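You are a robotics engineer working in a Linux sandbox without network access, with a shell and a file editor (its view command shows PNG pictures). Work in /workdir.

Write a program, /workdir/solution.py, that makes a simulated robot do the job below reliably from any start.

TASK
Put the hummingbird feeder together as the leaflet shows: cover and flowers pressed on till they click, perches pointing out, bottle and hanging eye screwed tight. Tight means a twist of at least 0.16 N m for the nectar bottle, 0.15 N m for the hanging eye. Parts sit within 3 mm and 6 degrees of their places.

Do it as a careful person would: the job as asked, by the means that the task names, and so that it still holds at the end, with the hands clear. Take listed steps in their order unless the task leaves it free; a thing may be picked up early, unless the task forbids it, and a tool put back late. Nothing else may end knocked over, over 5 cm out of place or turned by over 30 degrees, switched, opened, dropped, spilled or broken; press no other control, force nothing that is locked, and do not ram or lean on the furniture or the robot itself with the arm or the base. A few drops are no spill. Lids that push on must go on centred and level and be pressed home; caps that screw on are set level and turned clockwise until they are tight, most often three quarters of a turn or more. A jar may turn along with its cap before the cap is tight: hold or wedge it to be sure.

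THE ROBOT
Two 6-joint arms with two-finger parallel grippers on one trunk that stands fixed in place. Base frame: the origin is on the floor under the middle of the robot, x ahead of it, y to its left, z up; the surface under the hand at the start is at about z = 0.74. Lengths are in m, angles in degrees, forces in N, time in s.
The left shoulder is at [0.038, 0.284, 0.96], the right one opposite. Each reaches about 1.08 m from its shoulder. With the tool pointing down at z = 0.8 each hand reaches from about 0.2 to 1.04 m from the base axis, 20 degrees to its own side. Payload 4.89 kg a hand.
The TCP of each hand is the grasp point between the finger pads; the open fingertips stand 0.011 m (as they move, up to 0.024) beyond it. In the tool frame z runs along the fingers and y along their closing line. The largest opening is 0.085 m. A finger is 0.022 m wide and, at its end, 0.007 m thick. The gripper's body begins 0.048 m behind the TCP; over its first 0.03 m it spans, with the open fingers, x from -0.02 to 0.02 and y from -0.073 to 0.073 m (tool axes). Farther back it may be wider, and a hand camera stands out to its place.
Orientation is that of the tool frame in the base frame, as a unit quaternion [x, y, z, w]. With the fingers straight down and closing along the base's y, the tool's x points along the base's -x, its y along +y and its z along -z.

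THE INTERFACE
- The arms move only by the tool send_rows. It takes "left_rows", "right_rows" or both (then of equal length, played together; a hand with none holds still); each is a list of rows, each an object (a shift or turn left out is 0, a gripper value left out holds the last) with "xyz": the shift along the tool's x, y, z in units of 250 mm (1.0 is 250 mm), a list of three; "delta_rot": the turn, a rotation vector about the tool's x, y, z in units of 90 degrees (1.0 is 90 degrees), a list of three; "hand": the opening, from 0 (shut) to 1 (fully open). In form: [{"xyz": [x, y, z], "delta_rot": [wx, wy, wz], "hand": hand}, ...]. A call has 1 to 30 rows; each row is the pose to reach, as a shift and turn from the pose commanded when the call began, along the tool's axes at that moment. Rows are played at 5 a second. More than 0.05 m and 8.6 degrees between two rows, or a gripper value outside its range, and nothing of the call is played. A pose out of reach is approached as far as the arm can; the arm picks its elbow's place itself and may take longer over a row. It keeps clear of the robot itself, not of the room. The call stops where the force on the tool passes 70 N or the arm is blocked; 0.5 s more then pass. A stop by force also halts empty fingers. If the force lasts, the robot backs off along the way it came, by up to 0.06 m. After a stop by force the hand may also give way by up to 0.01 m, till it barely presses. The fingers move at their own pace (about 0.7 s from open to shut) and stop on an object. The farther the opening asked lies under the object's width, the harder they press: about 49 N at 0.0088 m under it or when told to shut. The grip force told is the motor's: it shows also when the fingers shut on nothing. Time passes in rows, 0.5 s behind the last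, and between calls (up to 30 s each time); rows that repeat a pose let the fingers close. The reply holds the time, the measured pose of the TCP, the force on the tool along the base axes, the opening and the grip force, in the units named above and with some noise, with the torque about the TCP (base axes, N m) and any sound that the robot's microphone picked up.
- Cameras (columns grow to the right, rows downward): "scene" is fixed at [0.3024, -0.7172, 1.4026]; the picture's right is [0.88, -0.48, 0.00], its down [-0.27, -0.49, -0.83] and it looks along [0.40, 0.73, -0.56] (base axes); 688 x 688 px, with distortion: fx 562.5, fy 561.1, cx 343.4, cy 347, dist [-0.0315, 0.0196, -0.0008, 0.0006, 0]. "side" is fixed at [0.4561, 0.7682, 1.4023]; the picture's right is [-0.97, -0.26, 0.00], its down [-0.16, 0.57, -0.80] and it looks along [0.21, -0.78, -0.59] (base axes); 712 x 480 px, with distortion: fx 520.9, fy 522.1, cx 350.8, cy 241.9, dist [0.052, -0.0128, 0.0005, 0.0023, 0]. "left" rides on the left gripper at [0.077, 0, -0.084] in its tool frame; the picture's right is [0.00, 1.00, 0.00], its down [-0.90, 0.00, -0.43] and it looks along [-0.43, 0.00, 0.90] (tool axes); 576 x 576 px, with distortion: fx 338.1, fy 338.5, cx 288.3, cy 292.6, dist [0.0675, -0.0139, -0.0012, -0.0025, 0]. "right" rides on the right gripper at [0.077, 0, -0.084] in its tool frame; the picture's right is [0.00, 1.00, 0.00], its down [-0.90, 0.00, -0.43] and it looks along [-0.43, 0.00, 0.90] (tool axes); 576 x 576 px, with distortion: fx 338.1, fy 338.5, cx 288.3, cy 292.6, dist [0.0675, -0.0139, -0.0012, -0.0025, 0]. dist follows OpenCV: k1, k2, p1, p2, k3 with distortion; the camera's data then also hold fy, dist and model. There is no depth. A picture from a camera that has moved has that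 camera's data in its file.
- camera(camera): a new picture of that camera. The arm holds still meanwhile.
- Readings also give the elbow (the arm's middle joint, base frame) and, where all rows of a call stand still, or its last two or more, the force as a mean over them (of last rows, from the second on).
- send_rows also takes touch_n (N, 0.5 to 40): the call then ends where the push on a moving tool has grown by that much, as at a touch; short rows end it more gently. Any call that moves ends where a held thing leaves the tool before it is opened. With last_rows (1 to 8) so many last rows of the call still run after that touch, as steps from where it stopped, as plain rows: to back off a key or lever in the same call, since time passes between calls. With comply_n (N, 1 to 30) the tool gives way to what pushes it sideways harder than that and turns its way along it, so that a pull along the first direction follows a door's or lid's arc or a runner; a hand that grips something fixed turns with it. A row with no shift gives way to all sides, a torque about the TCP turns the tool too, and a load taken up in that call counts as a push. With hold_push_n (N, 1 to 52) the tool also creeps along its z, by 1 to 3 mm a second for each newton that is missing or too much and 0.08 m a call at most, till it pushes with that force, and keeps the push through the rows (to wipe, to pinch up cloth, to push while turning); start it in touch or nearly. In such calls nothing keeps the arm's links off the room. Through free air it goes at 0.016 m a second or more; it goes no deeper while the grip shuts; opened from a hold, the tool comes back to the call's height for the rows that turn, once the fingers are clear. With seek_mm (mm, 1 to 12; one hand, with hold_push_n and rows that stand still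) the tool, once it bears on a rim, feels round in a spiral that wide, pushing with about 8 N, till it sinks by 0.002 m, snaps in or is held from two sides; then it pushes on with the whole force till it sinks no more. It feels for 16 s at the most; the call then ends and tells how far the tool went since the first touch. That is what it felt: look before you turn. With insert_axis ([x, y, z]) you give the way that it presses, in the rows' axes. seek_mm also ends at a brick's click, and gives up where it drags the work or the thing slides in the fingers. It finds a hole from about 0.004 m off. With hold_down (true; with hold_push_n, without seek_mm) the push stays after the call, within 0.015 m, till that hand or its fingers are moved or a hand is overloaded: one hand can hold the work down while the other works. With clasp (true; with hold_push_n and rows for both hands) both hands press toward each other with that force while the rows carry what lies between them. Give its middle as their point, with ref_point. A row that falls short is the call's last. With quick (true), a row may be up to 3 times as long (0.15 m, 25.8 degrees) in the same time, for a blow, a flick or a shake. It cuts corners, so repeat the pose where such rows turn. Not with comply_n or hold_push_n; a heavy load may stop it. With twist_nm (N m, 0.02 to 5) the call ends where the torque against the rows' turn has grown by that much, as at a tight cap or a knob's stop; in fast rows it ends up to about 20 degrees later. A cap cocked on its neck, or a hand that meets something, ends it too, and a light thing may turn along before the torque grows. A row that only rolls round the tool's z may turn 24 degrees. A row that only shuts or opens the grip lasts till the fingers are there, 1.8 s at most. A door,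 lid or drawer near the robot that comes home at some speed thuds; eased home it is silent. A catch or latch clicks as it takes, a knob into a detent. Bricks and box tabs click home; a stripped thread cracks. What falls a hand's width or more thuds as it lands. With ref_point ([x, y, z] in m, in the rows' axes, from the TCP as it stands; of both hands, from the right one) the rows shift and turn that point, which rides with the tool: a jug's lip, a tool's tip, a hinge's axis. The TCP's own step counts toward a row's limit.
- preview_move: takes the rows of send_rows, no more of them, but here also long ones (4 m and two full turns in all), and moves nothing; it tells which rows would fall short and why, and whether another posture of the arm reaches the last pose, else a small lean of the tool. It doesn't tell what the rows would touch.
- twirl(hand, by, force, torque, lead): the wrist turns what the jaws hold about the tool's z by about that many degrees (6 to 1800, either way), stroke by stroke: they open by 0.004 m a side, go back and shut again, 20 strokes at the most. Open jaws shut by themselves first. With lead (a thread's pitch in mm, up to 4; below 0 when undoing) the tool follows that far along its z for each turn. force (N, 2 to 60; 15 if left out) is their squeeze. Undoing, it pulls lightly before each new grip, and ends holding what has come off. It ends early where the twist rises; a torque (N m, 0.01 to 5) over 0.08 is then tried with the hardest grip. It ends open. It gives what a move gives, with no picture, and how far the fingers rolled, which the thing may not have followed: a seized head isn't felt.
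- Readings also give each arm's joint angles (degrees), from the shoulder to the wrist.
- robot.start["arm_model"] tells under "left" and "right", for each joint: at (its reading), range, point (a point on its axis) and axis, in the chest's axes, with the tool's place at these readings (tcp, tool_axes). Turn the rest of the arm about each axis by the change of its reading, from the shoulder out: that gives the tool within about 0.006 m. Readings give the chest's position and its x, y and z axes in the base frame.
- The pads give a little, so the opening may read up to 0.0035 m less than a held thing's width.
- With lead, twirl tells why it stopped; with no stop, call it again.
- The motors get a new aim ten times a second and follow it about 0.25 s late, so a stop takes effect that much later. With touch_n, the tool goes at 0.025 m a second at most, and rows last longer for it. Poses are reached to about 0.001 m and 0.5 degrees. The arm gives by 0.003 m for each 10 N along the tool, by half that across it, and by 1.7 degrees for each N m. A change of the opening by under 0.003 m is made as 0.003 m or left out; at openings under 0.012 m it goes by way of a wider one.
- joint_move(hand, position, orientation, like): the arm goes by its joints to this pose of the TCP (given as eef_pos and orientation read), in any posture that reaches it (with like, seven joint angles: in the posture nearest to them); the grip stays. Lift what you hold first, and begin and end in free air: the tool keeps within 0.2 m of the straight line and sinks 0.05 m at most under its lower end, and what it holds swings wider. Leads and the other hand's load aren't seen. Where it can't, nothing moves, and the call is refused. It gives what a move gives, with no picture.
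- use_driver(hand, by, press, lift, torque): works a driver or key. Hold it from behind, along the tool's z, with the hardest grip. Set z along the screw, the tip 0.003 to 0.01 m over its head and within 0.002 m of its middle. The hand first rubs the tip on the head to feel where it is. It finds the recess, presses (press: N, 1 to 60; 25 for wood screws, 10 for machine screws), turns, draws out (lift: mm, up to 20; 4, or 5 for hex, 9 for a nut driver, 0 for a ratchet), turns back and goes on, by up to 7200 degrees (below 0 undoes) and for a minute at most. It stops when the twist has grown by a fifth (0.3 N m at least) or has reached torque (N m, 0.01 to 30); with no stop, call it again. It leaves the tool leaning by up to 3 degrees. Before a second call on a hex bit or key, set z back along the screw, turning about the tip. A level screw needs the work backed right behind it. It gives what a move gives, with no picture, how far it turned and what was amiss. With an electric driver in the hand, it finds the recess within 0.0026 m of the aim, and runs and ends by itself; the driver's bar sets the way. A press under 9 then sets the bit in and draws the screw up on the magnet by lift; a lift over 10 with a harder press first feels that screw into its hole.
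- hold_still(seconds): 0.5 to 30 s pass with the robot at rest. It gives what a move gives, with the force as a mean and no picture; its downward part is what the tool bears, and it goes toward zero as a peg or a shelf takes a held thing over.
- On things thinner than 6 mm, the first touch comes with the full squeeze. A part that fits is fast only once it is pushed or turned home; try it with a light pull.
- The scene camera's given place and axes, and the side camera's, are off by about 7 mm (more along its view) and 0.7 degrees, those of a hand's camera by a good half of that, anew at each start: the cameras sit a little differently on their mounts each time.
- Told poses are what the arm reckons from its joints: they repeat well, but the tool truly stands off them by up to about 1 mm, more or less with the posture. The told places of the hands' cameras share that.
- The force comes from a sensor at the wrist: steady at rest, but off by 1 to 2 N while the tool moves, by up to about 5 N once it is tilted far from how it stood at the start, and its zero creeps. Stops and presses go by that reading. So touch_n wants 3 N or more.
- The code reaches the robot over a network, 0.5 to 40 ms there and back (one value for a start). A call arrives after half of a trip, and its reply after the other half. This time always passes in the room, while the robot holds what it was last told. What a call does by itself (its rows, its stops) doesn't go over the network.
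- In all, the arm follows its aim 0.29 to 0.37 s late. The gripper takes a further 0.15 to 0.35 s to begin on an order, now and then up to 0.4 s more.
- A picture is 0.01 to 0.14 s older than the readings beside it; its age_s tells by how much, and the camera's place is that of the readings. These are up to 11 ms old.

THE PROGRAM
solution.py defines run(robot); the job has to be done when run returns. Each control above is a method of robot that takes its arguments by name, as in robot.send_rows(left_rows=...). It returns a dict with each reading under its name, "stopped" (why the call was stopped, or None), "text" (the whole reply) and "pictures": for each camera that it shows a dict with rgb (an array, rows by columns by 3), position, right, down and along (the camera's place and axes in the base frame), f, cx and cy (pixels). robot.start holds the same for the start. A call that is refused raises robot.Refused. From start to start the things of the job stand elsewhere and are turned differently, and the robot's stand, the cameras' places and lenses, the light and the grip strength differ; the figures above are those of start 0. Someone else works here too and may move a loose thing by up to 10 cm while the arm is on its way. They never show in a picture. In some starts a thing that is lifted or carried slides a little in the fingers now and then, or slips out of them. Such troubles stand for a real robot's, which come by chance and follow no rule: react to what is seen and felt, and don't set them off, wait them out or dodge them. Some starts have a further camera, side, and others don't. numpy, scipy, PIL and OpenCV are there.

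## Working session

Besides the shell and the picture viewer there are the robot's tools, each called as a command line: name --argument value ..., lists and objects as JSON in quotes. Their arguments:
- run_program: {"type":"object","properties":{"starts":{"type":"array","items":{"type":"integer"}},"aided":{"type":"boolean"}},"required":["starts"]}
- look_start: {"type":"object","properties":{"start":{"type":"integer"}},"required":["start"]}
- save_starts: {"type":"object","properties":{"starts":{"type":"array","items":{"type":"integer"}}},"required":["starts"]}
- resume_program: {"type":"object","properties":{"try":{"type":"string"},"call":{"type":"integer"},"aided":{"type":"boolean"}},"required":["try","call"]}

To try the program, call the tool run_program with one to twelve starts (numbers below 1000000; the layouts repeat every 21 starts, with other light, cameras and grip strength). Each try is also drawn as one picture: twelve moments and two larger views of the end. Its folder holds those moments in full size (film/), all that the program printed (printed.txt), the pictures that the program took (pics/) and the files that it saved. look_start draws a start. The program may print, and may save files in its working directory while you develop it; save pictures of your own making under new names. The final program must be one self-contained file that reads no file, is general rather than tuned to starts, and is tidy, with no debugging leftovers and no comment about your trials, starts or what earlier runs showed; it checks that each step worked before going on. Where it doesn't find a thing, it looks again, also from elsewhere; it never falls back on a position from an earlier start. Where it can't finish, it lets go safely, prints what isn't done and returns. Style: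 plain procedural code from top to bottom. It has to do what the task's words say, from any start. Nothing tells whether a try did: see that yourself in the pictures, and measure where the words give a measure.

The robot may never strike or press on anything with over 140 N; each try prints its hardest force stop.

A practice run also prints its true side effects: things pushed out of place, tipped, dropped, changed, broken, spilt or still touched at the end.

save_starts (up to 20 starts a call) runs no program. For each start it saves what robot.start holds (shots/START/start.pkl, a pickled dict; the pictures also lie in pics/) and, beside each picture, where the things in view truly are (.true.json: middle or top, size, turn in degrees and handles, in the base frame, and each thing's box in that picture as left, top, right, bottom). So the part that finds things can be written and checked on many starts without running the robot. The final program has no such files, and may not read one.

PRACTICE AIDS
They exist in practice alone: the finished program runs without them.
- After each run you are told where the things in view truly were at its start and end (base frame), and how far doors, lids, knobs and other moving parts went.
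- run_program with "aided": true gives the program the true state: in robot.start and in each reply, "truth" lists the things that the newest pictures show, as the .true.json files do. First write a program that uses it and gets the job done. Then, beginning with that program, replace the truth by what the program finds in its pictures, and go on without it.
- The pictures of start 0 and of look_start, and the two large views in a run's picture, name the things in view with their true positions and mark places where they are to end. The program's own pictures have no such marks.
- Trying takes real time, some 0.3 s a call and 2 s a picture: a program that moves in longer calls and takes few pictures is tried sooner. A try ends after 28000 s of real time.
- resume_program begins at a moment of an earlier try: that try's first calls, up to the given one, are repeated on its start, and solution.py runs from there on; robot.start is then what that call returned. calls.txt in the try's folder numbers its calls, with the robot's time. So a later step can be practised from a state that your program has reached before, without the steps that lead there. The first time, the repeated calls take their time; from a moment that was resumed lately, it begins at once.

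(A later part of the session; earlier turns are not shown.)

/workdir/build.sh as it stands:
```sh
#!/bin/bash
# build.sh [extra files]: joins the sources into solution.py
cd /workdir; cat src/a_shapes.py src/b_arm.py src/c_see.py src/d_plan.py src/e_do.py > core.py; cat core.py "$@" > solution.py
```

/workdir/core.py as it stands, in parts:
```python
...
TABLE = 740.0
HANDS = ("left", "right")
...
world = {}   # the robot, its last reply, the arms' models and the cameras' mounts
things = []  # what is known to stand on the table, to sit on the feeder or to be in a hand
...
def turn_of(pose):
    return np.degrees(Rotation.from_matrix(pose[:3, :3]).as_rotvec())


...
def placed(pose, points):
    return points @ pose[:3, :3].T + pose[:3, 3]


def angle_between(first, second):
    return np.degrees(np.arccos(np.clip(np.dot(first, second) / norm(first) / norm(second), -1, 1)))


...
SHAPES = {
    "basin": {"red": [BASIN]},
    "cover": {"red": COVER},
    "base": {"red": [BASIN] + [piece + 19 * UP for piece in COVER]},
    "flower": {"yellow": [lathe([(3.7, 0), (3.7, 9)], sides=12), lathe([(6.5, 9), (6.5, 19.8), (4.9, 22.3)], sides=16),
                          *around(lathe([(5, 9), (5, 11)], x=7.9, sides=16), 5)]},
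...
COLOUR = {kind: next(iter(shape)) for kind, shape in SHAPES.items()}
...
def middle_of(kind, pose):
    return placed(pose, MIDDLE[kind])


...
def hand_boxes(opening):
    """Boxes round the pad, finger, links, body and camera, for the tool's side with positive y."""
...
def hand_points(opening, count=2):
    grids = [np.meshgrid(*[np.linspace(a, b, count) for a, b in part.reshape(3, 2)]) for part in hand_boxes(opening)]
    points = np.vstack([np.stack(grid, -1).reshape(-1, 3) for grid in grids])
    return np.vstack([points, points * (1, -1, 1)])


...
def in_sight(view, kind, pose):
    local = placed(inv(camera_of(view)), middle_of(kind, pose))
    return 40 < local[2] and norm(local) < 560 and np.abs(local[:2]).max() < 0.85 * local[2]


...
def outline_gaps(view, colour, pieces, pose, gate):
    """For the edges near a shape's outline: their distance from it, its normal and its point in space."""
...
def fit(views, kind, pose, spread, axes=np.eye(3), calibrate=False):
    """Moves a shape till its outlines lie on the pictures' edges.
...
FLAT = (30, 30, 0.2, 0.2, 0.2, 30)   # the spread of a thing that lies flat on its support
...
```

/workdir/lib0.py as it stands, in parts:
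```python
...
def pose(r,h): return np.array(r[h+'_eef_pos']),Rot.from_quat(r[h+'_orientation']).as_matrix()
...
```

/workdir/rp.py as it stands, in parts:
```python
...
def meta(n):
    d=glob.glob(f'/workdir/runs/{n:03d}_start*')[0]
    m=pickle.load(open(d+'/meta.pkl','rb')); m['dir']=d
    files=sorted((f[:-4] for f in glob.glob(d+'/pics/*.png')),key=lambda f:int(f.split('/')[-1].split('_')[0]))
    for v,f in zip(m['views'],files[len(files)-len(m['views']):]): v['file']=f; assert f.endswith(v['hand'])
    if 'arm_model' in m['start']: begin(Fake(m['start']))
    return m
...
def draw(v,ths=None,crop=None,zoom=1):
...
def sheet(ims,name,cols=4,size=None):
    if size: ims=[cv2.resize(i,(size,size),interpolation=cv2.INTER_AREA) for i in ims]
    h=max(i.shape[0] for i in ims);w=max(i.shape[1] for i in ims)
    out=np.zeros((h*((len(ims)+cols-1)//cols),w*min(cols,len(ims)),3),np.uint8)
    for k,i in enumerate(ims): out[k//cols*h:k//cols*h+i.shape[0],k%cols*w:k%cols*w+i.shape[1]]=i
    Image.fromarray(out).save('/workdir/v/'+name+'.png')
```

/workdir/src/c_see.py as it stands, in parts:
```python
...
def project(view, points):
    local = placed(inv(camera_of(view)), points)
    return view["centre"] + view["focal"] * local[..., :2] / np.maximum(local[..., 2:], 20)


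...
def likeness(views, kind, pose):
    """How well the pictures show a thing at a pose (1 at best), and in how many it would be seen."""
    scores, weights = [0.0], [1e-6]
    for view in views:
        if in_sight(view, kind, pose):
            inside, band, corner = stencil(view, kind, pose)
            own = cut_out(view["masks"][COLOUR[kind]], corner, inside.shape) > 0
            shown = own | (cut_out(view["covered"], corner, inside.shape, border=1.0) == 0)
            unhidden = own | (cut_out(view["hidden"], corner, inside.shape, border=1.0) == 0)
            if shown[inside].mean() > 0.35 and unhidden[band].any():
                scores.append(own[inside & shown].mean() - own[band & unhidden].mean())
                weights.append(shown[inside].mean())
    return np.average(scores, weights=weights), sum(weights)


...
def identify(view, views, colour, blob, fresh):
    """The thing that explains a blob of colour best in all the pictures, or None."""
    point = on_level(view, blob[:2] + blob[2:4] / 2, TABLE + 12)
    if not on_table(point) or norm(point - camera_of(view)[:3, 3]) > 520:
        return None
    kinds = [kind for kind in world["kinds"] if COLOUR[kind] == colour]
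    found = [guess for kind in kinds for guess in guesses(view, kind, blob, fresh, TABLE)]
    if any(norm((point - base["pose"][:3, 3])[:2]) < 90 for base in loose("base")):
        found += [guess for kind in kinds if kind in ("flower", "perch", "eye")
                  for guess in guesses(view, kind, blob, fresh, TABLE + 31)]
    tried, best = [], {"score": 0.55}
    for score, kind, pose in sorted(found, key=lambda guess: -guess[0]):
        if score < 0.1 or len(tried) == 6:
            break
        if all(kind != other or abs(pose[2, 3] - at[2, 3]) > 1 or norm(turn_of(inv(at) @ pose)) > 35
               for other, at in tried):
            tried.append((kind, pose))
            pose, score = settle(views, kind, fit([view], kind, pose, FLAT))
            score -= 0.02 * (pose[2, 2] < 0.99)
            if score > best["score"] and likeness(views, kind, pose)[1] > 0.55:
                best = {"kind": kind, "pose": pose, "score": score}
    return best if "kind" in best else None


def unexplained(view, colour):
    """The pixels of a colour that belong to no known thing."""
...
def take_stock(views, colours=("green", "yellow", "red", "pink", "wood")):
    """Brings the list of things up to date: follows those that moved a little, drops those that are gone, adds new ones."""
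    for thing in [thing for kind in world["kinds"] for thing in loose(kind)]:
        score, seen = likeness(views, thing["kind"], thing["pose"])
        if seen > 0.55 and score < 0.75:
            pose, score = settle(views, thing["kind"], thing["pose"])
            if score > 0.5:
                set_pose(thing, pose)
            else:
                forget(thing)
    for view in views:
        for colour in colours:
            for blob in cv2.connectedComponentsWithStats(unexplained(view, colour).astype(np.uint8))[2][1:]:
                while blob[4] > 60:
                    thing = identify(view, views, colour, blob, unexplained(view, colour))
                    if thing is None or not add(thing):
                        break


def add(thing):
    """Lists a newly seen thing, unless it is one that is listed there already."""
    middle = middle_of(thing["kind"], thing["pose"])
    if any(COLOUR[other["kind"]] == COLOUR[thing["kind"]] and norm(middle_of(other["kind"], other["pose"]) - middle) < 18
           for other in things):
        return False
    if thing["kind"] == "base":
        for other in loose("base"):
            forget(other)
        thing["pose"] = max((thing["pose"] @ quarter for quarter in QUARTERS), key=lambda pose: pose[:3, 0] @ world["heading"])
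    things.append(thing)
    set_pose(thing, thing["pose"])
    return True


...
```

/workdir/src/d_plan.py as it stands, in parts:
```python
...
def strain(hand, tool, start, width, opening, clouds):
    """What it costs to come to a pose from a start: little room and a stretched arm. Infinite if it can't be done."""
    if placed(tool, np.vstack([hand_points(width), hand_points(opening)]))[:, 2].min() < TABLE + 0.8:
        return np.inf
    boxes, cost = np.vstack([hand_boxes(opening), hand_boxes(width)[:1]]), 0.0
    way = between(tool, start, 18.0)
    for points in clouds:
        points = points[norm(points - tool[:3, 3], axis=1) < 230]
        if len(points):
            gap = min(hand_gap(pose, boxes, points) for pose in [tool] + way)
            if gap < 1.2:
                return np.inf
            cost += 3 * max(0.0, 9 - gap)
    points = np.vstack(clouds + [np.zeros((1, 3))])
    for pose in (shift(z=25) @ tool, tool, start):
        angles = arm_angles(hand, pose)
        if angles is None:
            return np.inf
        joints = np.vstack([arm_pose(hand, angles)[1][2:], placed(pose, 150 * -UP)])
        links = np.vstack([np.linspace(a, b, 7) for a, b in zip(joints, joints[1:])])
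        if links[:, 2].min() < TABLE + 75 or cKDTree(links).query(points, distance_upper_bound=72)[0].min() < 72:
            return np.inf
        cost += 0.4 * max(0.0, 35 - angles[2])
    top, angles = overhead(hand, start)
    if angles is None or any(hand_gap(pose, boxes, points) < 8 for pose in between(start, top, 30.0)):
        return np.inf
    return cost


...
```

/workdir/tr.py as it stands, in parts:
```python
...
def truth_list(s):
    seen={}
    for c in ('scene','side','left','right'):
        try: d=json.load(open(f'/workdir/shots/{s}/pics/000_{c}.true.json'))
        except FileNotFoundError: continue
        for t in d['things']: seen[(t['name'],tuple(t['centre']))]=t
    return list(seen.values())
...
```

View /workdir/v/a.png

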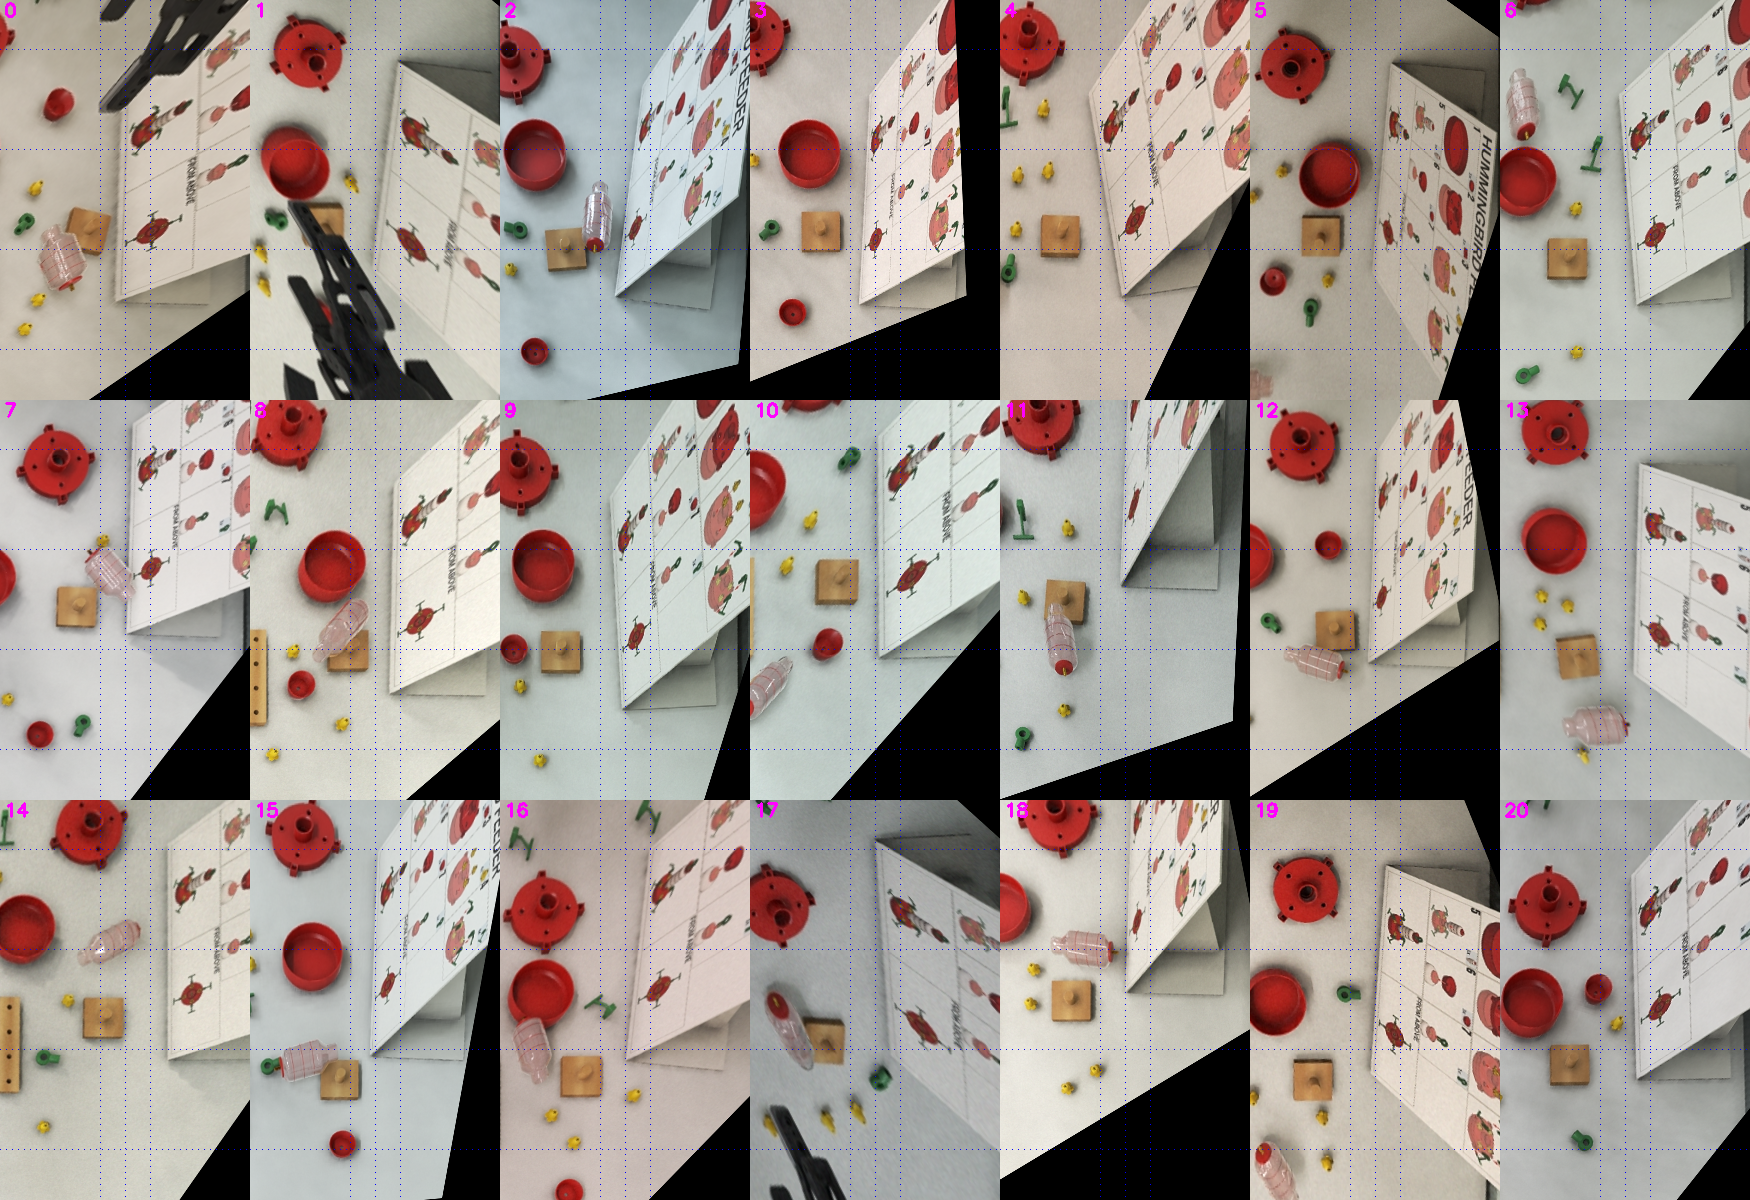

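```bash
cd /workdir && python3 - <<'EOF'
p='src/c_see.py'; s=open(p).read()
old=s[s.index("    for view in views:\n        for colour in colours:"):s.index("def add(thing)")]
new='''    for colour in colours:
        blobs = [(view, blob) for view in views
                 for blob in cv2.connectedComponentsWithStats(unexplained(view, colour).astype(np.uint8))[2][1:] if blob[4] > 60]
        for view, blob in sorted(blobs, key=lambda pair: norm(pair[1][:2] + pair[1][2:4] / 2 - pair[0]["centre"] * (1, 0.75))):
            while True:
                thing = identify(view, views, colour, blob, unexplained(view, colour))
                if thing is None or not add(thing):
                    break


'''
s=s.replace(old,new)
s=s.replace('''        if score < 0.1 or len(tried) == 6:
            break
        if all(kind != other or abs(pose[2, 3] - at[2, 3]) > 1 or norm(turn_of(inv(at) @ pose)) > 35
               for other, at in tried):
            tried.append((kind, pose))
''','''        before = [at for other, at in tried if other == kind]
        if score > 0.1 and len(before) < 4 and all(abs(pose[2, 3] - at[2, 3]) > 1 or norm(turn_of(inv(at) @ pose)) > 35
                                                   for at in before):
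            tried.append((kind, pose))
''')
open(p,'w').write(s)
p='src/d_plan.py'; s=open(p).read()
s=s.replace('''    if placed(tool, np.vstack([hand_points(width), hand_points(opening)]))[:, 2].min() < TABLE + 0.8:
        return np.inf
    boxes, cost = np.vstack([hand_boxes(opening), hand_boxes(width)[:1]]), 0.0
''','''    corners = placed(tool, np.vstack([hand_points(width), hand_points(opening)]))
    if corners[:, 2].min() < TABLE + 0.8:
        return np.inf
    # The leaflet leans back somewhere behind the parts.
    cost = max(0.0, (corners[:, 0] - 0.45 * (corners[:, 2] - TABLE)).max() - max(980, tool[0, 3] + 12))
    boxes = np.vstack([hand_boxes(opening), hand_boxes(width)[:1]])
''')
open(p,'w').write(s)
p='src/e_do.py'; s=open(p).read()
s=s.replace('''        for view in views:
            take_stock([view], {"red"})
''','''        take_stock(views, ["red"])
''')
open(p,'w').write(s)
EOF
./build.sh dbg.py; cat > v3.py <<'EOF'
import sys,time
from rp import *
for n in map(int,sys.argv[1:]):
    m=meta(n); s=int(m['dir'].split('start')[1])%21
    true=[x for x in map(to_thing,truth_list(s)) if x]
    vs=[view(m,v) for v in m['views'][:8]]
    def show():
        for th in things:
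            mm=middle_of(th['kind'],th['pose'])
            o=min(true,key=lambda o:norm(middle_of(o['kind'],o['pose'])-mm))
            print('   ',th['kind'],mm.round(),f"{th['score']:.2f}",o['kind'] if o['kind']!=th['kind'] else '',(mm-middle_of(o['kind'],o['pose'])).round(1), round(angle_between(th['pose'][:3,2],o['pose'][:3,2])), round(angle_between(th['pose'][:3,0],o['pose'][:3,0])) if th['kind']=='perch' else '')
    t=time.time();take_stock(vs,['red']);print(n,time.time()-t);show()
    things.clear(); world['mount error']=m['views'][17]['error']
    t=time.time();take_stock(vs);print(time.time()-t);show()
EOF
python3 v3.py 21
```

```text
21 0.6192865371704102
    moat [901.  77. 748.] 0.83  [-1.9 -0.3 -0. ] 0 
    basin [715. -24. 754.] 0.87  [-0.3  3.2  0.2] 0 
    cover [735. 212. 754.] 0.89  [-1.7 -0.4  0.5] 0 
4.353779315948486
    perch [886. 310. 754.] 0.77  [ 0.5 -1.5 -0.5] 0 0
    perch [589. 343. 754.] 0.78  [ 1.6 -2.1 -0.4] 0 1
    perch [ 616. -162.  754.] 0.80  [-1.1  0.7  0. ] 0 0
    perch [690.  80. 754.] 0.70  [-1.6 -0.4 -0.1] 0 2
    eye [ 842. -156.  747.] 0.81  [-1.5  0.1 -0.4] 0 
    flower [ 868. -310.  751.] 0.82  [-0.5  0.5 -0.2] 0 
    flower [860. -89. 751.] 0.74  [-1.  -0.  -0.3] 0 
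    flower [ 843. -369.  751.] 0.74  [-0.3  0.6 -0.3] 0 
    flower [ 648. -229.  751.] 0.82  [-1.   1.  -0.1] 0 
    moat [903.  77. 748.] 0.90  [-0.3 -0.4 -0.1] 0 
    basin [713. -27. 754.] 0.96  [-1.9  0.2 -0.2] 0 
    cover [737. 211. 753.] 0.89  [ 0.1 -1.2 -0.6] 0 
    bottle [ 896. -244.  768.] 0.68  [-0.9  1.2  0. ] 1 
    bottle holder [ 966. -170.  752.] 0.89 bottle [ 69.1  75.1 -15.6] 90 
    flower holder [ 753. -266.  746.] 0.83  [-2.3 -1.  -0.7] 0 
```

run_program --starts '[0]' --aided true

```text
start 0: the program ran to its end; ended at 559 s after 318 calls; force stops 0; side effects: none; picture: runs/022_start0/film.png
truly, at the start (base frame, m): nectar basin middle [0.715, -0.027, 0.754], turned 3.0 degrees; perch middle [0.617, -0.163, 0.754], turned -125.0 degrees; perch middle [0.692, 0.08, 0.754], turned -19.0 degrees; perch middle [0.587, 0.345, 0.754], turned 158.0 degrees; perch middle [0.886, 0.312, 0.754], turned 180.0 degrees; ant moat middle [0.903, 0.077, 0.748], turned 119.0 degrees; feeder cover middle [0.737, 0.212, 0.754], turned -87.0 degrees; feeding flower middle [0.861, -0.089, 0.751], turned 107.0 degrees; feeding flower middle [0.869, -0.311, 0.751], turned 94.0 degrees; feeding flower middle [0.843, -0.37, 0.751], turned 21.0 degrees; feeding flower middle [0.649, -0.23, 0.751], turned 84.0 degrees; nectar bottle middle [0.897, -0.245, 0.768], turned -68.0 degrees; hanging eye middle [0.843, -0.156, 0.747], turned 140.0 degrees; flower holder middle [0.755, -0.265, 0.747], turned -90.0 degrees
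truly, at the end (base frame, m): nectar basin middle [0.551, -0.024, 0.754], turned -6.0 degrees; perch middle [0.617, -0.163, 0.754], turned -125.0 degrees; perch middle [0.692, 0.08, 0.754], turned -19.0 degrees; perch middle [0.587, 0.345, 0.754], turned 158.0 degrees; perch middle [0.886, 0.312, 0.754], turned 180.0 degrees; ant moat middle [0.903, 0.077, 0.748], turned 119.0 degrees; feeder cover middle [0.554, 0.043, 0.771], turned -141.0 degrees; feeding flower middle [0.861, -0.089, 0.751], turned 107.0 degrees; feeding flower middle [0.869, -0.311, 0.751], turned 94.0 degrees; feeding flower middle [0.843, -0.37, 0.751], turned 21.0 degrees; feeding flower middle [0.649, -0.23, 0.751], turned 84.0 degrees; nectar bottle middle [0.897, -0.245, 0.768], turned -68.0 degrees; hanging eye middle [0.843, -0.156, 0.747], turned 140.0 degrees; flower holder middle [0.755, -0.265, 0.747], turned -90.0 degrees
lt0 yaw7.0
[192|375s]  survey 0
[210|400s]  /survey -> #8 
[210|400s]  add <basin [559.5  -9.8 753.9] z[-0.0, 0.0, 1.0]> -> True 0.82 err[ 0.5  0.2 -0.1] tilt0 yaw7.0
[212|404s]  measure_grip cover moved [-0.   0.1 -0. ] [0.  0.  0.1] [0.79, 0.87]  err[-1.5 -0.9  3.4] tilt0 yaw-90.0
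[212|404s]  forget <basin [559.5  -9.8 753.9] z[-0.0, 0.0, 1.0]> -> None 
[212|404s]  look_round [559.5  -9.8 753.9]
[216|412s]  /look_round -> None 
[216|412s]  follow <basin [559.5  -9.8 753.9] z[-0.0, 0.0, 1.0]> #1 -> False like[0.57, 0.98] err[ 0.5  0.2 -0.1] tilt0 yaw7.0
[216|412s]  survey 0
[234|437s]  /survey -> #8 
[234|437s]  add <basin [559.2  -9.9 753.9] z[-0.0, 0.0, 1.0]> -> True 0.83 err[ 0.2  0.1 -0.1] tilt0 yaw7.0
[236|440s]  measure_grip cover moved [-0.1  0.1  0.3] [ 0.1 -0.1 -0.1] [0.79, 0.87]  err[-1.6 -0.6  3.4] tilt0 yaw-88.0
[236|440s]  forget <basin [559.2  -9.9 753.9] z[-0.0, 0.0, 1.0]> -> None 
[236|440s]  look_round [559.2  -9.9 753.9]
[239|443s]      !! stopped in row 5 (right hand): the held thing left the tool; the commanded pose is now the measured one ['heard: thud']
[239|445s]   add <bottle [714.2 -68.5 803. ] z[0.0, 0.0, 1.0]> -> True 0.85 err[-182.8  176.5   35. ] tilt90 yaw-68.0
[239|445s]   add <bottle [ 616.8 -169.1  803. ] z[0.0, 0.0, 1.0]> -> True 0.66 err[-280.2   75.9   35. ] tilt90 yaw-68.0
[239|445s]  /look_round -> None 
[239|445s]  follow <basin [559.2  -9.9 753.9] z[-0.0, 0.0, 1.0]> #1 -> False like[0.6, 0.99] err[ 8.2 14.1 -0.1] tilt0 yaw-6.0
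[239|445s]  survey 0
[257|469s]  /survey -> #8 
[257|469s]  forget <bottle [714.2 -68.5 803. ] z[0.0, 0.0, 1.0]> -> None 
[257|469s]  forget <bottle [ 616.8 -169.1  803. ] z[0.0, 0.0, 1.0]> -> None 
[257|469s]  add <basin [551.6 -23.5 753.7] z[-0.0, -0.0, 1.0]> -> True 0.58 err[ 0.6  0.5 -0.3] tilt0 yaw-6.0
[257|469s]  add <bottle [ 898.  -243.7  768.1] z[0.36, -0.93, 0.0]> -> True 0.65 err[1.  1.3 0.1] tilt90 yaw-68.0
[258|472s]  forget <cover [599.2  27.4 847. ] z[-0.0, 0.0, 1.0]> -> None 
[259|473s]  look_round [599.2  27.3 740. ]
[264|483s]  /look_round -> None 
[264|483s] /insert -> None 
[264|483s] pick cover ([552.9 -24.3 758.6] [552.9 -24.3 758.6] [552.9 -24.3 758.6] [552.9 -24.3 758.6]) 1
[264|483s]  survey 0
[281|505s]  /survey -> #8 
[281|505s]  survey 50
[299|530s]  /survey -> #8 
[299|530s]  survey -50
[317|556s]  /survey -> #8 
Stopped: no cover is to be seen. Not mounted: cover, flower, flower, flower, flower, perch, perch, perch, perch, bottle, moat, eye.
[318|559s] end cpu 31
```

```bash
cd /workdir; sed -n '24,100p' runs/022_start0/printed.txt | grep -v '^        <' | cut -c1-220 | head -60; python3 - <<'EOF'
from rp import *
m=meta(22)
print([(v['n'],v['stack'][-2]) for v in m['views'][16:34]])
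ims=[]
for v in m['views'][16:28]:
    w=view(m,v,True); ims.append(draw(w))
sheet(ims,'a',4,400)
EOF
```

```text
[35|52s] add <flower holder [ 754.4 -266.3  747.3] z[-0.0, -0.0, 1.0]> -> True 0.92 err[-0.6 -1.3  0.3] tilt0 yaw-90.0
[35|52s] site_basin
[35|52s]  pick basin #24
[35|52s]   plan_pick (<basin [715.1 -27.1 753.9] z[-0.0, -0.0, 1.0]>) (left right) #24 -> (right <basin [715.1 -27.1 753.9] z[-0.0, -0.0, 1.0]> pinch(w3 low0 l0) 19) 
[38|63s]   follow <basin [714.9 -26.5 754. ] z[-0.0, 0.0, 1.0]> #1 -> True like[0.97, 0.97] err[-0.1  0.5  0. ] tilt0 yaw3.0
[38|63s]   plan_pick (<basin [714.9 -26.5 754. ] z[-0.0, 0.0, 1.0]>) (right) #24 [742.1 -79.  776.5] -> (right <basin [714.9 -26.5 754. ] z[-0.0, 0.0, 1.0]> pinch(w3 low0 l0) 19) 
[41|69s]   take right <basin [714.9 -26.5 754. ] z[-0.0, 0.0, 1.0]> 3 -> True opening 3.1
[42|70s]  /pick -> right 
[42|70s]  put_down right #24
[44|76s]   lower right [560. -10. 740.] 13 2.00 -> 0.32 load[0.3, 0.0]
[46|79s]  /put_down -> None 
[48|81s] /site_basin -> None 
[48|81s] === MOUNT cover cpu 7 
[48|81s] pick cover ([559.6  -9.6 759.3] [559.6  -9.6 759.3] [559.6  -9.6 759.3] [559.6  -9.6 759.3]) 1
[48|81s]  plan_pick (<cover [738.  211.2 753.7] z[-0.0, 0.0, 1.0]>) (left right) ([559.6  -9.6 759.3] [559.6  -9.6 759.3] [559.6  -9.6 759.3] [559.6  -9.6 759.3]) -> (left <cover [738.  211.2 753.7] z[-0.0, 0.0, 1.0]> pi
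[51|87s]  follow <cover [737.8 212.2 754. ] z[-0.01, 0.01, 1.0]> #1 -> True like[0.97, 1.0] err[0.8 0.2 0. ] tilt0 yaw-87.0
[51|87s]  plan_pick (<cover [737.8 212.2 754. ] z[-0.01, 0.01, 1.0]>) (left) ([559.6  -9.6 759.3] [559.6  -9.6 759.3] [559.6  -9.6 759.3] [559.6  -9.6 759.3]) [738.  211.2 776.8] -> (left <cover [737.8 212.2 754. ] z[-0.
[54|94s]  take left <cover [737.8 212.2 754. ] z[-0.01, 0.01, 1.0]> 38 -> True opening 37.5
[55|95s] /pick -> left 
[55|95s] insert left
[57|98s]  measure_grip cover moved [0.4 0.4 6.3] [ 0.6  0.1 -0. ] [0.71, 0.89]  err[ 0.1  0.4 -0.6] tilt1 yaw-100.0
[57|98s]  forget <basin [559.6  -9.6 754.3] z[0.0, 0.0, 1.0]> -> None 
[57|98s]  look_round [559.6  -9.6 754.3]
[62|109s]   forget <bottle [ 897.4 -244.1  768.1] z[0.36, -0.93, -0.0]> -> None 
[62|109s]   add <basin [558.8 -10.3 754.3] z[-0.0, -0.0, 1.0]> -> True 0.99 err[-0.2 -0.3  0.3] tilt0 yaw7.0
[62|109s]  /look_round -> None 
[62|109s]  follow <basin [559.6  -9.6 754.3] z[0.0, 0.0, 1.0]> #1 -> False like[0.62, 0.92] err[0.6 0.4 0.3] tilt0 yaw7.0
[65|116s]  measure_grip cover moved [ 0.2 -0.1  0. ] [-0.   0.2  0.1] [0.71, 0.89]  err[ 0.5  1.  -1. ] tilt0 yaw-90.0
[65|116s]  forget <basin [558.8 -10.3 754.3] z[-0.0, -0.0, 1.0]> -> None 
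[65|116s]  look_round [558.8 -10.3 754.3]
[70|126s]   add <basin [559.  -10.4 754.3] z[-0.0, -0.0, 1.0]> -> True 0.98 err[ 0.  -0.4  0.3] tilt0 yaw7.0
[70|126s]  /look_round -> None 
[70|126s]  follow <basin [558.8 -10.3 754.3] z[-0.0, -0.0, 1.0]> #1 -> False like[0.62, 0.94] err[-0.2 -0.3  0.3] tilt0 yaw7.0
[73|133s]  measure_grip cover moved [-0.3  0.2  0.1] [-0.1 -0.   0.1] [0.71, 0.89]  err[ 0.8  0.6 -0.5] tilt0 yaw-88.0
[73|133s]  forget <basin [559.  -10.4 754.3] z[-0.0, -0.0, 1.0]> -> None 
[73|133s]  look_round [559.  -10.4 754.3]
[78|144s]   add <basin [558.9 -10.5 754.2] z[-0.0, -0.0, 1.0]> -> True 0.99 err[-0.1 -0.5  0.2] tilt0 yaw7.0
[78|144s]  /look_round -> None 
[78|144s]  follow <basin [559.  -10.4 754.3] z[-0.0, -0.0, 1.0]> #1 -> False like[0.61, 0.92] err[ 0.  -0.4  0.3] tilt0 yaw7.0
[81|151s]  measure_grip cover moved [ 0.1  0.  -0. ] [ 0.1 -0.  -0. ] [0.7, 0.89]  err[ 0.4  1.  -0.9] tilt1 yaw-90.0
[81|151s]  forget <basin [558.9 -10.5 754.2] z[-0.0, -0.0, 1.0]> -> None 
[81|151s]  look_round [558.9 -10.5 754.2]
[86|162s]   add <basin [559.1 -10.5 754.1] z[-0.0, -0.0, 1.0]> -> True 0.99 err[ 0.1 -0.5  0.1] tilt0 yaw7.0
[86|162s]  /look_round -> None 
[86|162s]  follow <basin [558.9 -10.5 754.2] z[-0.0, -0.0, 1.0]> #1 -> False like[0.61, 0.94] err[-0.1 -0.5  0.2] tilt0 yaw7.0
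[89|169s]  measure_grip cover moved [-0.  -0.5  0.1] [ 0.  -0.  -0.1] [0.71, 0.89]  err[ 1.   0.5 -0.1] tilt1 yaw-90.0
[89|169s]  forget <basin [559.1 -10.5 754.1] z[-0.0, -0.0, 1.0]> -> None 
[89|169s]  look_round [559.1 -10.5 754.1]
[94|179s]   add <basin [558.8 -10.4 753.9] z[-0.0, -0.0, 1.0]> -> True 0.98 err[-0.2 -0.4 -0.1] tilt0 yaw7.0
[94|179s]  /look_round -> None 
[94|179s]  follow <basin [559.1 -10.5 754.1] z[-0.0, -0.0, 1.0]> #1 -> False like[0.62, 0.92] err[ 0.1 -0.5  0.1] tilt0 yaw7.0
[97|186s]  measure_grip cover moved [-0.   0.5 -0.1] [-0.   0.   0.1] [0.71, 0.89]  err[ 0.1  0.4 -1. ] tilt1 yaw-91.0
[97|186s]  forget <basin [558.8 -10.4 753.9] z[-0.0, -0.0, 1.0]> -> None 
[97|186s]  look_round [558.8 -10.4 753.9]
[102|197s]   add <basin [558.9 -10.5 754.1] z[-0.0, -0.0, 1.0]> -> True 0.99 err[-0.1 -0.5  0.1] tilt0 yaw7.0
[102|197s]  /look_round -> None 
[102|197s]  follow <basin [558.8 -10.4 753.9] z[-0.0, -0.0, 1.0]> #1 -> False like[0.62, 0.92] err[-0.2 -0.4 -0.1] tilt0 yaw7.0
[105|204s]  measure_grip cover moved [ 0.3  0.2 -0.2] [-0.  0. -0.] [0.71, 0.89]  err[ 0.1  0.5 -0.4] tilt0 yaw-89.0
[105|204s]  forget <basin [558.9 -10.5 754.1] z[-0.0, -0.0, 1.0]> -> None 
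[105|204s]  look_round [558.9 -10.5 754.1]
[(38, 'site_basin'), (48, 'site_basin'), (51, 'mount'), (57, 'mount'), (60, 'look_round'), (62, 'look_round'), (65, 'mount'), (68, 'look_round'), (70, 'look_round'), (73, 'mount'), (76, 'look_round'), (78, 'look_round'), (81, 'mount'), (84, 'look_round'), (86, 'look_round'), (89, 'mount'), (92, 'look_round'), (94, 'look_round')]
```

View /workdir/v/a.png

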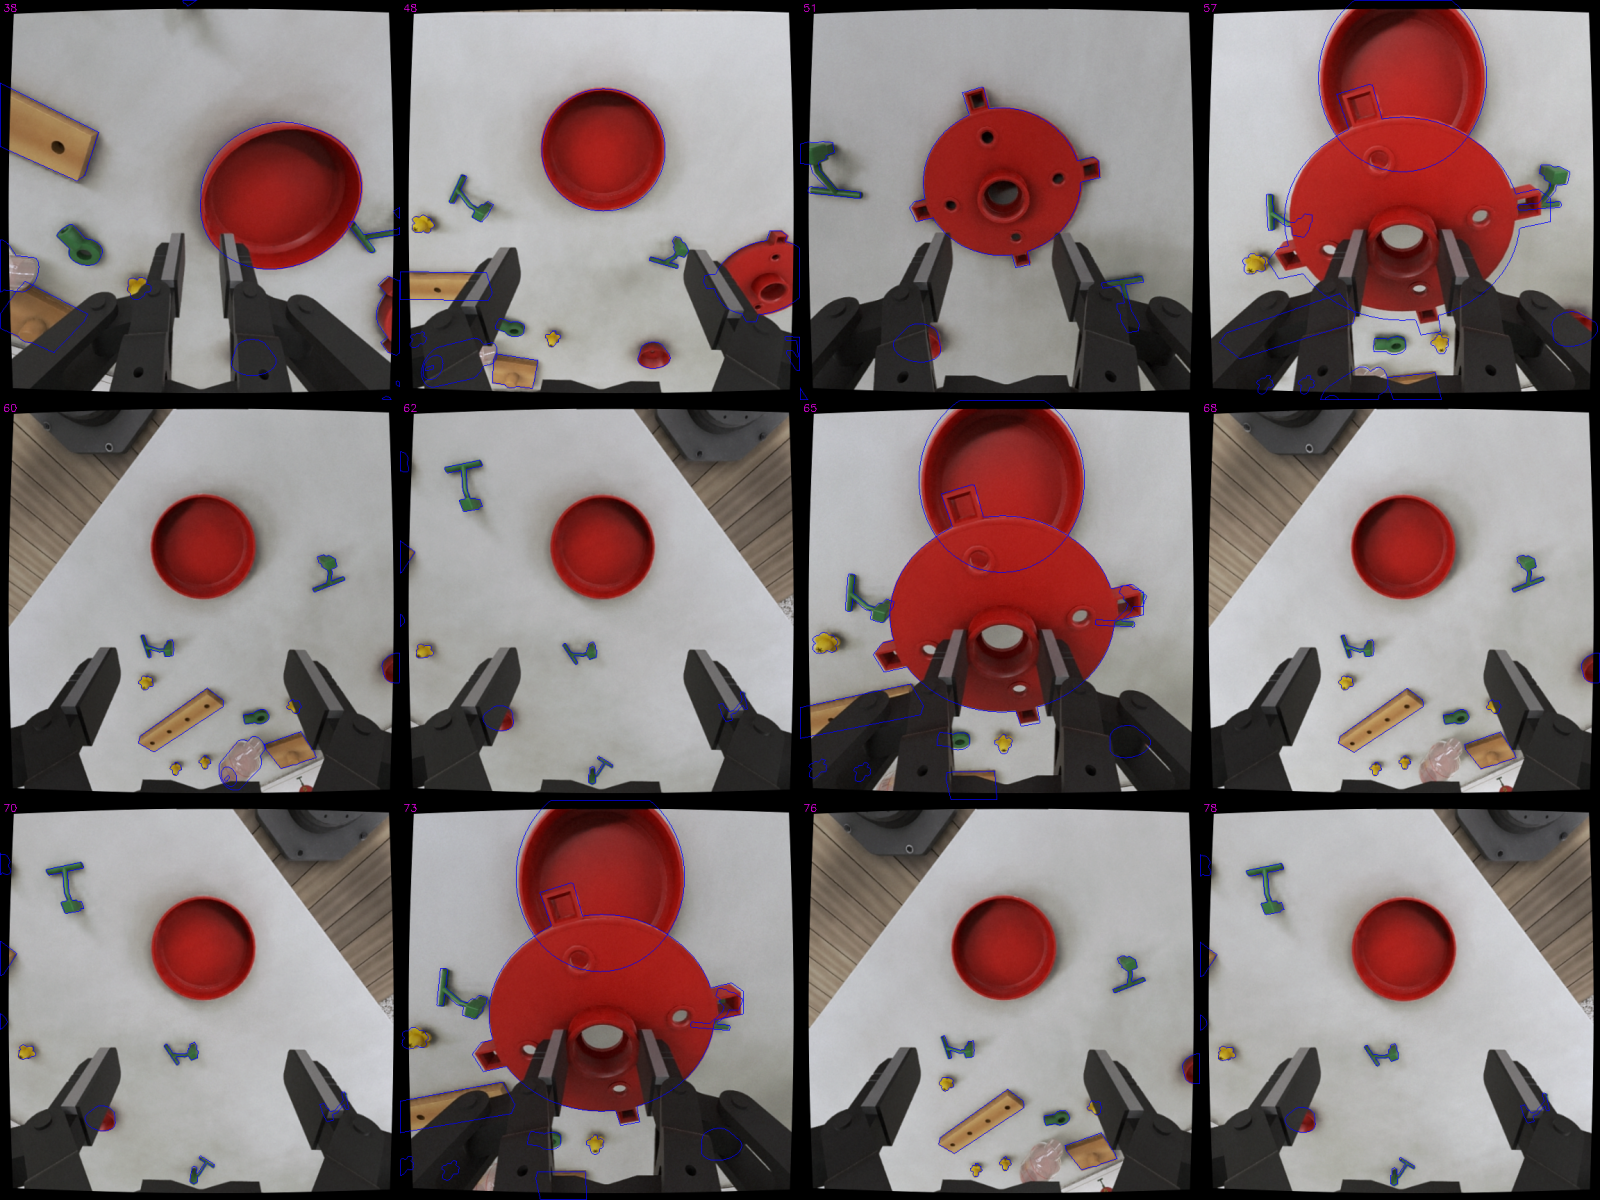

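```bash
cd /workdir && python3 - <<'EOF'
from rp import *
m=meta(22)
last=None
for c in m['calls']:
    r=c['reply']
    if 52<=c['n']<=240:
        key=(round(r['left_gripper_width']*1000/0.6),round(r['left_finger_force']/5))
        if key!=last: print(c['n'],r['clock'],r['left_gripper_width'],r['left_finger_force'],r['left_contact_force'],list(c['kw'])[0])
        last=key
for v in m['views']:
    if v['hand']=='left' and 50<v['n']<240:
        t=[t for t in v['truth'] if t['name']=='feeder cover']
        if t: print(v['n'],placed(inv(v['tool']),np.array(t[0]['centre'])*1000).round(1),end='; ')
print()
print([c['reply']['text'].split('\n')[0:1]+c['reply']['text'].split('\n')[-3:] for c in m['calls'] if c['n']==239])
EOF
sed -n '100,200p' runs/022_start0/printed.txt | grep -v -e look_round -e forget -e 'add <' -e follow | cut -c1-180 | head -30
```

```text
52 88.5 0.0542 0.0 [0.0, -0.1, -0.5] left_rows
54 93.8 0.0375 48.0 [-0.1, 0.3, 0.1] left_rows
128 256.2 0.0375 47.4 [0.0, 0.3, -1.4] left_rows
130 260.0 0.0375 48.4 [0.0, -0.6, -1.4] left_rows
135 269.8 0.0375 47.3 [0.3, -0.1, -1.2] right_rows
136 273.7 0.0375 48.2 [-0.1, 0.1, -1.2] left_rows
154 313.9 0.0459 0.1 [0.0, -0.1, 0.4] left_rows
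170 346.4 0.0849 0.0 [-0.6, 0.2, -0.7] left_rows
51 [ 1.   1.3 90.5]; 57 [-0.   0.4 28.9]; 65 [ 0.5 -0.4 28.5]; 73 [ 0.6  0.1 29.1]; 81 [ 0.1 -0.1 28.6]; 89 [ 0.8 -0.3 29.5]; 97 [-0.1  0.5 28.6]; 105 [ 0.2  0.6 29. ]; 113 [ 0.7  0.1 29.1]; 121 [ 0.4  0.3 31.6]; 129 [ 0.7 -0.4 31.6]; 137 [-0.1 -0.3 31.1]; 145 [ 0.8  0.1 32.3]; 171 [ 134.7 -740.1   19.6]; 173 [ 414.5 -741.3   22.4]; 175 [ 374.5 -524.5  -19.8]; 177 [ 137.4 -511.    25.1]; 195 [ 135.9 -739.7   21.4]; 197 [ 415.3 -738.6   30.1]; 199 [ 369.9 -526.9   -5. ]; 201 [ 136.3 -509.1   29.9]; 219 [ 136.1 -739.9   28. ]; 221 [ 416.2 -738.4   28.7]; 223 [ 367.6 -528.7   -8.6]; 225 [ 137.1 -509.5   27.2]; 
[['clock: 444.8', 'chest axes: [[1.0, 0.0, 0.0], [0.0, 1.0, 0.0], [0.0, 0.0, 1.0]]', 'heard: thud', 'stopped in row 5 (right hand): the held thing left the tool; the commanded pose is now the measured one']]
[113|221s]  measure_grip cover moved [-0.2 -0.2  0.2] [0. 0. 0.] [0.7, 0.89]  err[ 0.8  0.7 -0.4] tilt1 yaw-88.0
[121|239s]  measure_grip cover moved [ 0.4 -0.2  2.4] [ 0.1 -0.   0. ] [0.71, 0.89]  err[ 0.1  0.4 -0.4] tilt0 yaw-90.0
[129|256s]  measure_grip cover moved [-0.3 -0.1  0.4] [-0.  -0.1 -0.1] [0.71, 0.89]  err[ 0.8  0.9 -0.7] tilt0 yaw-88.0
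[137|274s]  measure_grip cover moved [-0.2  0.2 -0.2] [ 0.  -0.   0.1] [0.71, 0.89]  err[ 0.3  1.1 -1.1] tilt0 yaw-91.0
[145|291s]  measure_grip cover moved [ 0.1 -0.2  0.2] [-0.   0.1 -0.1] [0.71, 0.89]  err[ 1.   0.3 -0.1] tilt0 yaw-89.0
[150|302s] /insert -> None 
[150|302s] put_down left
[153|312s]  lower left [720. -60. 740.] 13 2.00 -> -0.57 load[-0.2, 0.02]
[155|315s] /put_down -> None 
[155|315s] pick cover ([559.  -10.3 759. ] [559.  -10.3 759. ] [559.  -10.3 759. ] [559.  -10.3 759. ]) 1
[155|315s]  plan_pick (<cover [720.1 -59.5 753.4] z[-0.0, 0.0, 1.0]>) (left right) ([559.  -10.3 759. ] [559.  -10.3 759. ] [559.  -10.3 759. ] [559.  -10.3 759. ]) -> (right <cove
[158|323s]  plan_pick (<cover [719.4 -60.4 754.3] z[-0.01, -0.0, 1.0]>) (right) ([559.  -10.3 759. ] [559.  -10.3 759. ] [559.  -10.3 759. ] [559.  -10.3 759. ]) [720.1 -59.4 776.5
[161|329s]  take right <cover [719.4 -60.4 754.3] z[-0.01, -0.0, 1.0]> 38 -> True opening 37.5
[162|330s] /pick -> right 
[162|330s] insert right
[164|333s]  measure_grip cover moved [ 1.   0.4 -2.7] [-0.2  0.3  0. ] [0.8, 0.86]  err[-0.6 -1.1  2.9] tilt1 yaw-60.0
[168|341s]  survey 0
[186|365s]  /survey -> #8 
[188|368s]  measure_grip cover moved [ 0.2 -0.1  6.8] [ 0.4 -0.4  0.3] [0.79, 0.87]  err[-1.4 -1.3  3.1] tilt0 yaw-89.0
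[192|375s]  survey 0
[210|400s]  /survey -> #8 
[212|404s]  measure_grip cover moved [-0.   0.1 -0. ] [0.  0.  0.1] [0.79, 0.87]  err[-1.5 -0.9  3.4] tilt0 yaw-90.0
[216|412s]  survey 0
[234|437s]  /survey -> #8 
[236|440s]  measure_grip cover moved [-0.1  0.1  0.3] [ 0.1 -0.1 -0.1] [0.79, 0.87]  err[-1.6 -0.6  3.4] tilt0 yaw-88.0
[239|443s]      !! stopped in row 5 (right hand): the held thing left the tool; the commanded pose is now the measured one ['heard: thud']
[239|445s]  survey 0
[257|469s]  /survey -> #8 
[264|483s] /insert -> None 
[264|483s] pick cover ([552.9 -24.3 758.6] [552.9 -24.3 758.6] [552.9 -24.3 758.6] [552.9 -24.3 758.6]) 1
```

```bash
cd /workdir && grep '/calibrate' runs/022_start0/printed.txt; cat > k1.py <<'EOF'
from rp import *
import core
def cal(vs,kind,pose,hand):
    world['mount error'][hand]=np.eye(4)
    p=fit(vs,kind,pose,FLAT,calibrate=True)
    p=fit(vs,kind,p,FLAT,calibrate=True)
    e=world['mount error'][hand]
    res=[np.concatenate([outline_gaps(v,'red',SHAPES[kind]['red'],p,3)[0]]) for v in vs if in_sight(v,kind,p)]
    print(hand,kind,len(res),e[:3,3].round(2),turn_of(e).round(2),'pose',p[:3,3].round(2),'res',[(round(r.mean(),2),round(r.std(),2)) for r in res])
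for n in (21,22):
    m=meta(n)
    true={t['kind']:t['pose'] for t in map(to_thing,truth_list(0)) if t}
    vs=[view(m,v) for v in m['views'][:16 if n==22 else 40]]
    for hand in HANDS:
        own=[v for v in vs if v['hand']==hand]
        for kind in ('basin','cover'):
            cal(own,kind,true[kind],hand)
        c=[v for v in vs[8:16] if v['hand']==hand]
        for kind in ('basin','cover'):
            cal(c,kind,true[kind],hand)
EOF
python3 k1.py | sed 's/np.float64//g' | cut -c1-330
```

```text
[26|36s] /calibrate -> None [-0.1 -2.4 -0.7] [-0.41, -0.58, -0.47]
[35|52s] /calibrate -> None [-0.2  0.3  4.3] [-0.17, -0.05, -0.07]
left basin 6 [0.13 3.04 2.39] [-0.01  0.01  0.05] pose [716.16 -26.97 740.04] res [((-0.51), (0.36)), ((-0.64), (0.44)), ((-0.51), (0.37)), ((-0.46), (0.38)), ((-0.63), (0.37)), ((-0.62), (0.44))]
left cover 18 [-2.2   0.25  2.62] [-0.34  0.34  0.02] pose [738.2  211.81 740.92] res [((0.02), (0.53)), ((0.09), (0.94)), ((0.68), (0.66)), ((-0.0), (0.56)), ((0.37), (1.03)), ((-0.02), (0.6)), ((0.21), (0.85)), ((0.1), (0.76)), ((0.03), (0.57)), ((0.13), (0.98)), ((0.67), (0.68)), ((-0.01), (0.54)), ((-0.01), (0.57)), ((0.02),
left basin 1 [-0.06  0.22 -0.29] [0.23 0.31 0.15] pose [719.51 -24.05 740.  ] res [((-0.03), (0.26))]
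left cover 4 [-0.7   0.14  4.42] [-0.18  0.05 -0.17] pose [738.1  212.   739.96] res [((-0.34), (0.91)), ((-0.13), (0.59)), ((-0.37), (0.74)), ((0.03), (0.78))]
right basin 12 [-0.33 -2.97  0.08] [-0.42 -0.45 -0.48] pose [714.31 -26.61 740.09] res [((-0.42), (0.57)), ((-0.51), (0.39)), ((-0.24), (0.17)), ((-0.81), (1.08)), ((-0.28), (0.23)), ((-0.53), (0.17)), ((-0.13), (0.4)), ((-0.52), (0.44)), ((-0.04), (0.55)), ((-0.48), (0.34)), ((-0.48), (0.39)), ((-0.57), (0.57))]
right cover 5 [ 0.09 -2.5   0.85] [-0.38 -0.41 -0.63] pose [735.95 212.38 740.04] res [((0.04), (0.41)), ((-0.01), (0.52)), ((0.08), (0.38)), ((0.07), (0.53)), ((0.0), (0.39))]
right basin 4 [-0.2  -1.57  0.67] [-0.   -0.45 -0.58] pose [714.35 -26.55 740.06] res [((-0.42), (0.19)), ((-0.97), (0.79)), ((-0.51), (0.25)), ((-0.48), (0.2))]
right cover 1 [ 0.   -0.23  0.55] [ 0.12 -0.43 -0.21] pose [736.79 210.61 740.  ] res [((-0.28), (0.52))]
left basin 2 [-1.01  5.61  0.89] [0.4  0.16 0.15] pose [715.8  -27.62 740.  ] res [((-0.41), (0.34)), ((-0.34), (0.24))]
left cover 8 [-1.22  0.37  3.56] [-0.23  0.18  0.01] pose [738.16 212.03 740.29] res [((0.01), (0.53)), ((0.05), (0.86)), ((0.56), (0.66)), ((-0.13), (0.82)), ((-0.01), (0.93)), ((-0.19), (0.62)), ((-0.1), (0.79)), ((-0.04), (0.71))]
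left basin 1 [-0.07 -0.2   0.65] [0.17 0.47 0.24] pose [720.03 -23.17 740.  ] res [((-0.01), (0.23))]
left cover 4 [-0.22  0.23  4.34] [-0.18 -0.05 -0.05] pose [738.11 212.12 739.96] res [((-0.39), (0.85)), ((-0.19), (0.57)), ((-0.41), (0.7)), ((-0.03), (0.7))]
right basin 6 [-0.11 -2.24 -0.36] [-0.33 -0.55 -0.54] pose [714.33 -26.81 739.98] res [((-0.18), (0.37)), ((-0.49), (0.41)), ((-0.03), (0.2)), ((-0.56), (0.73)), ((-0.07), (0.22)), ((0.04), (0.2))]
right cover 2 [-0.51 -0.73  0.98] [ 0.09 -0.52 -0.26] pose [737.04 210.12 740.  ] res [((-0.15), (0.36)), ((-0.26), (0.5))]
right basin 4 [-0.11 -2.5  -0.7 ] [-0.42 -0.59 -0.47] pose [714.32 -26.84 739.99] res [((0.14), (0.19)), ((-0.4), (0.81)), ((0.14), (0.2)), ((0.18), (0.16))]
right cover 1 [-0.01 -0.36  0.82] [ 0.12 -0.4  -0.19] pose [735.99 210.29 740.  ] res [((-0.29), (0.51))]
```

```bash
cd /workdir && cat >> rp.py <<'EOF'
def residual_image(v,kind,pose,size=520,gate=4):
    col=COLOUR[kind]
    px=project(v,placed(pose,np.vstack(SHAPES[kind][col])))
    lo,hi=px.min(0)-10,px.max(0)+10; c=(lo+hi)/2; r=(hi-lo).max()/2; z=size/(2*r)
    M=np.array([[z,0,size/2-z*c[0]],[0,z,size/2-z*c[1]]])
    im=cv2.warpAffine(np.clip(v['rgb']*1.2,0,255).astype(np.uint8),M,(size,size),flags=cv2.INTER_CUBIC)
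    for colour in SHAPES[kind].keys()&v['edges'].keys():
        g,a,p=outline_gaps(v,colour,SHAPES[kind][colour],pose,gate)
        q=project(v,p)@M[:,:2].T+M[:,2]
        for gi,ai,qi in zip(g,a,q):
            cv2.line(im,tuple(qi.round().astype(int)),tuple((qi+ai*gi*15).round().astype(int)),(0,0,255) if gi>0 else (0,255,255),1)
    cv2.putText(im,str(v.get('n','')),(4,16),0,.5,(255,0,255),1)
    return im
EOF
python3 - <<'EOF'
from rp import *
m=meta(22)
true={t['kind']:t['pose'] for t in map(to_thing,truth_list(0)) if t}
vs=[view(m,v) for v in m['views'][8:16]]
ims=[]
for c,kind in ((vs[:4],'basin'),(vs[4:],'cover')):
    p=fit(c,kind,true[kind],FLAT,calibrate=True)
    ims+=[residual_image(v,kind,p,440) for v in c]
sheet(ims,'a',4)
EOF
```

```text
(no output)
```

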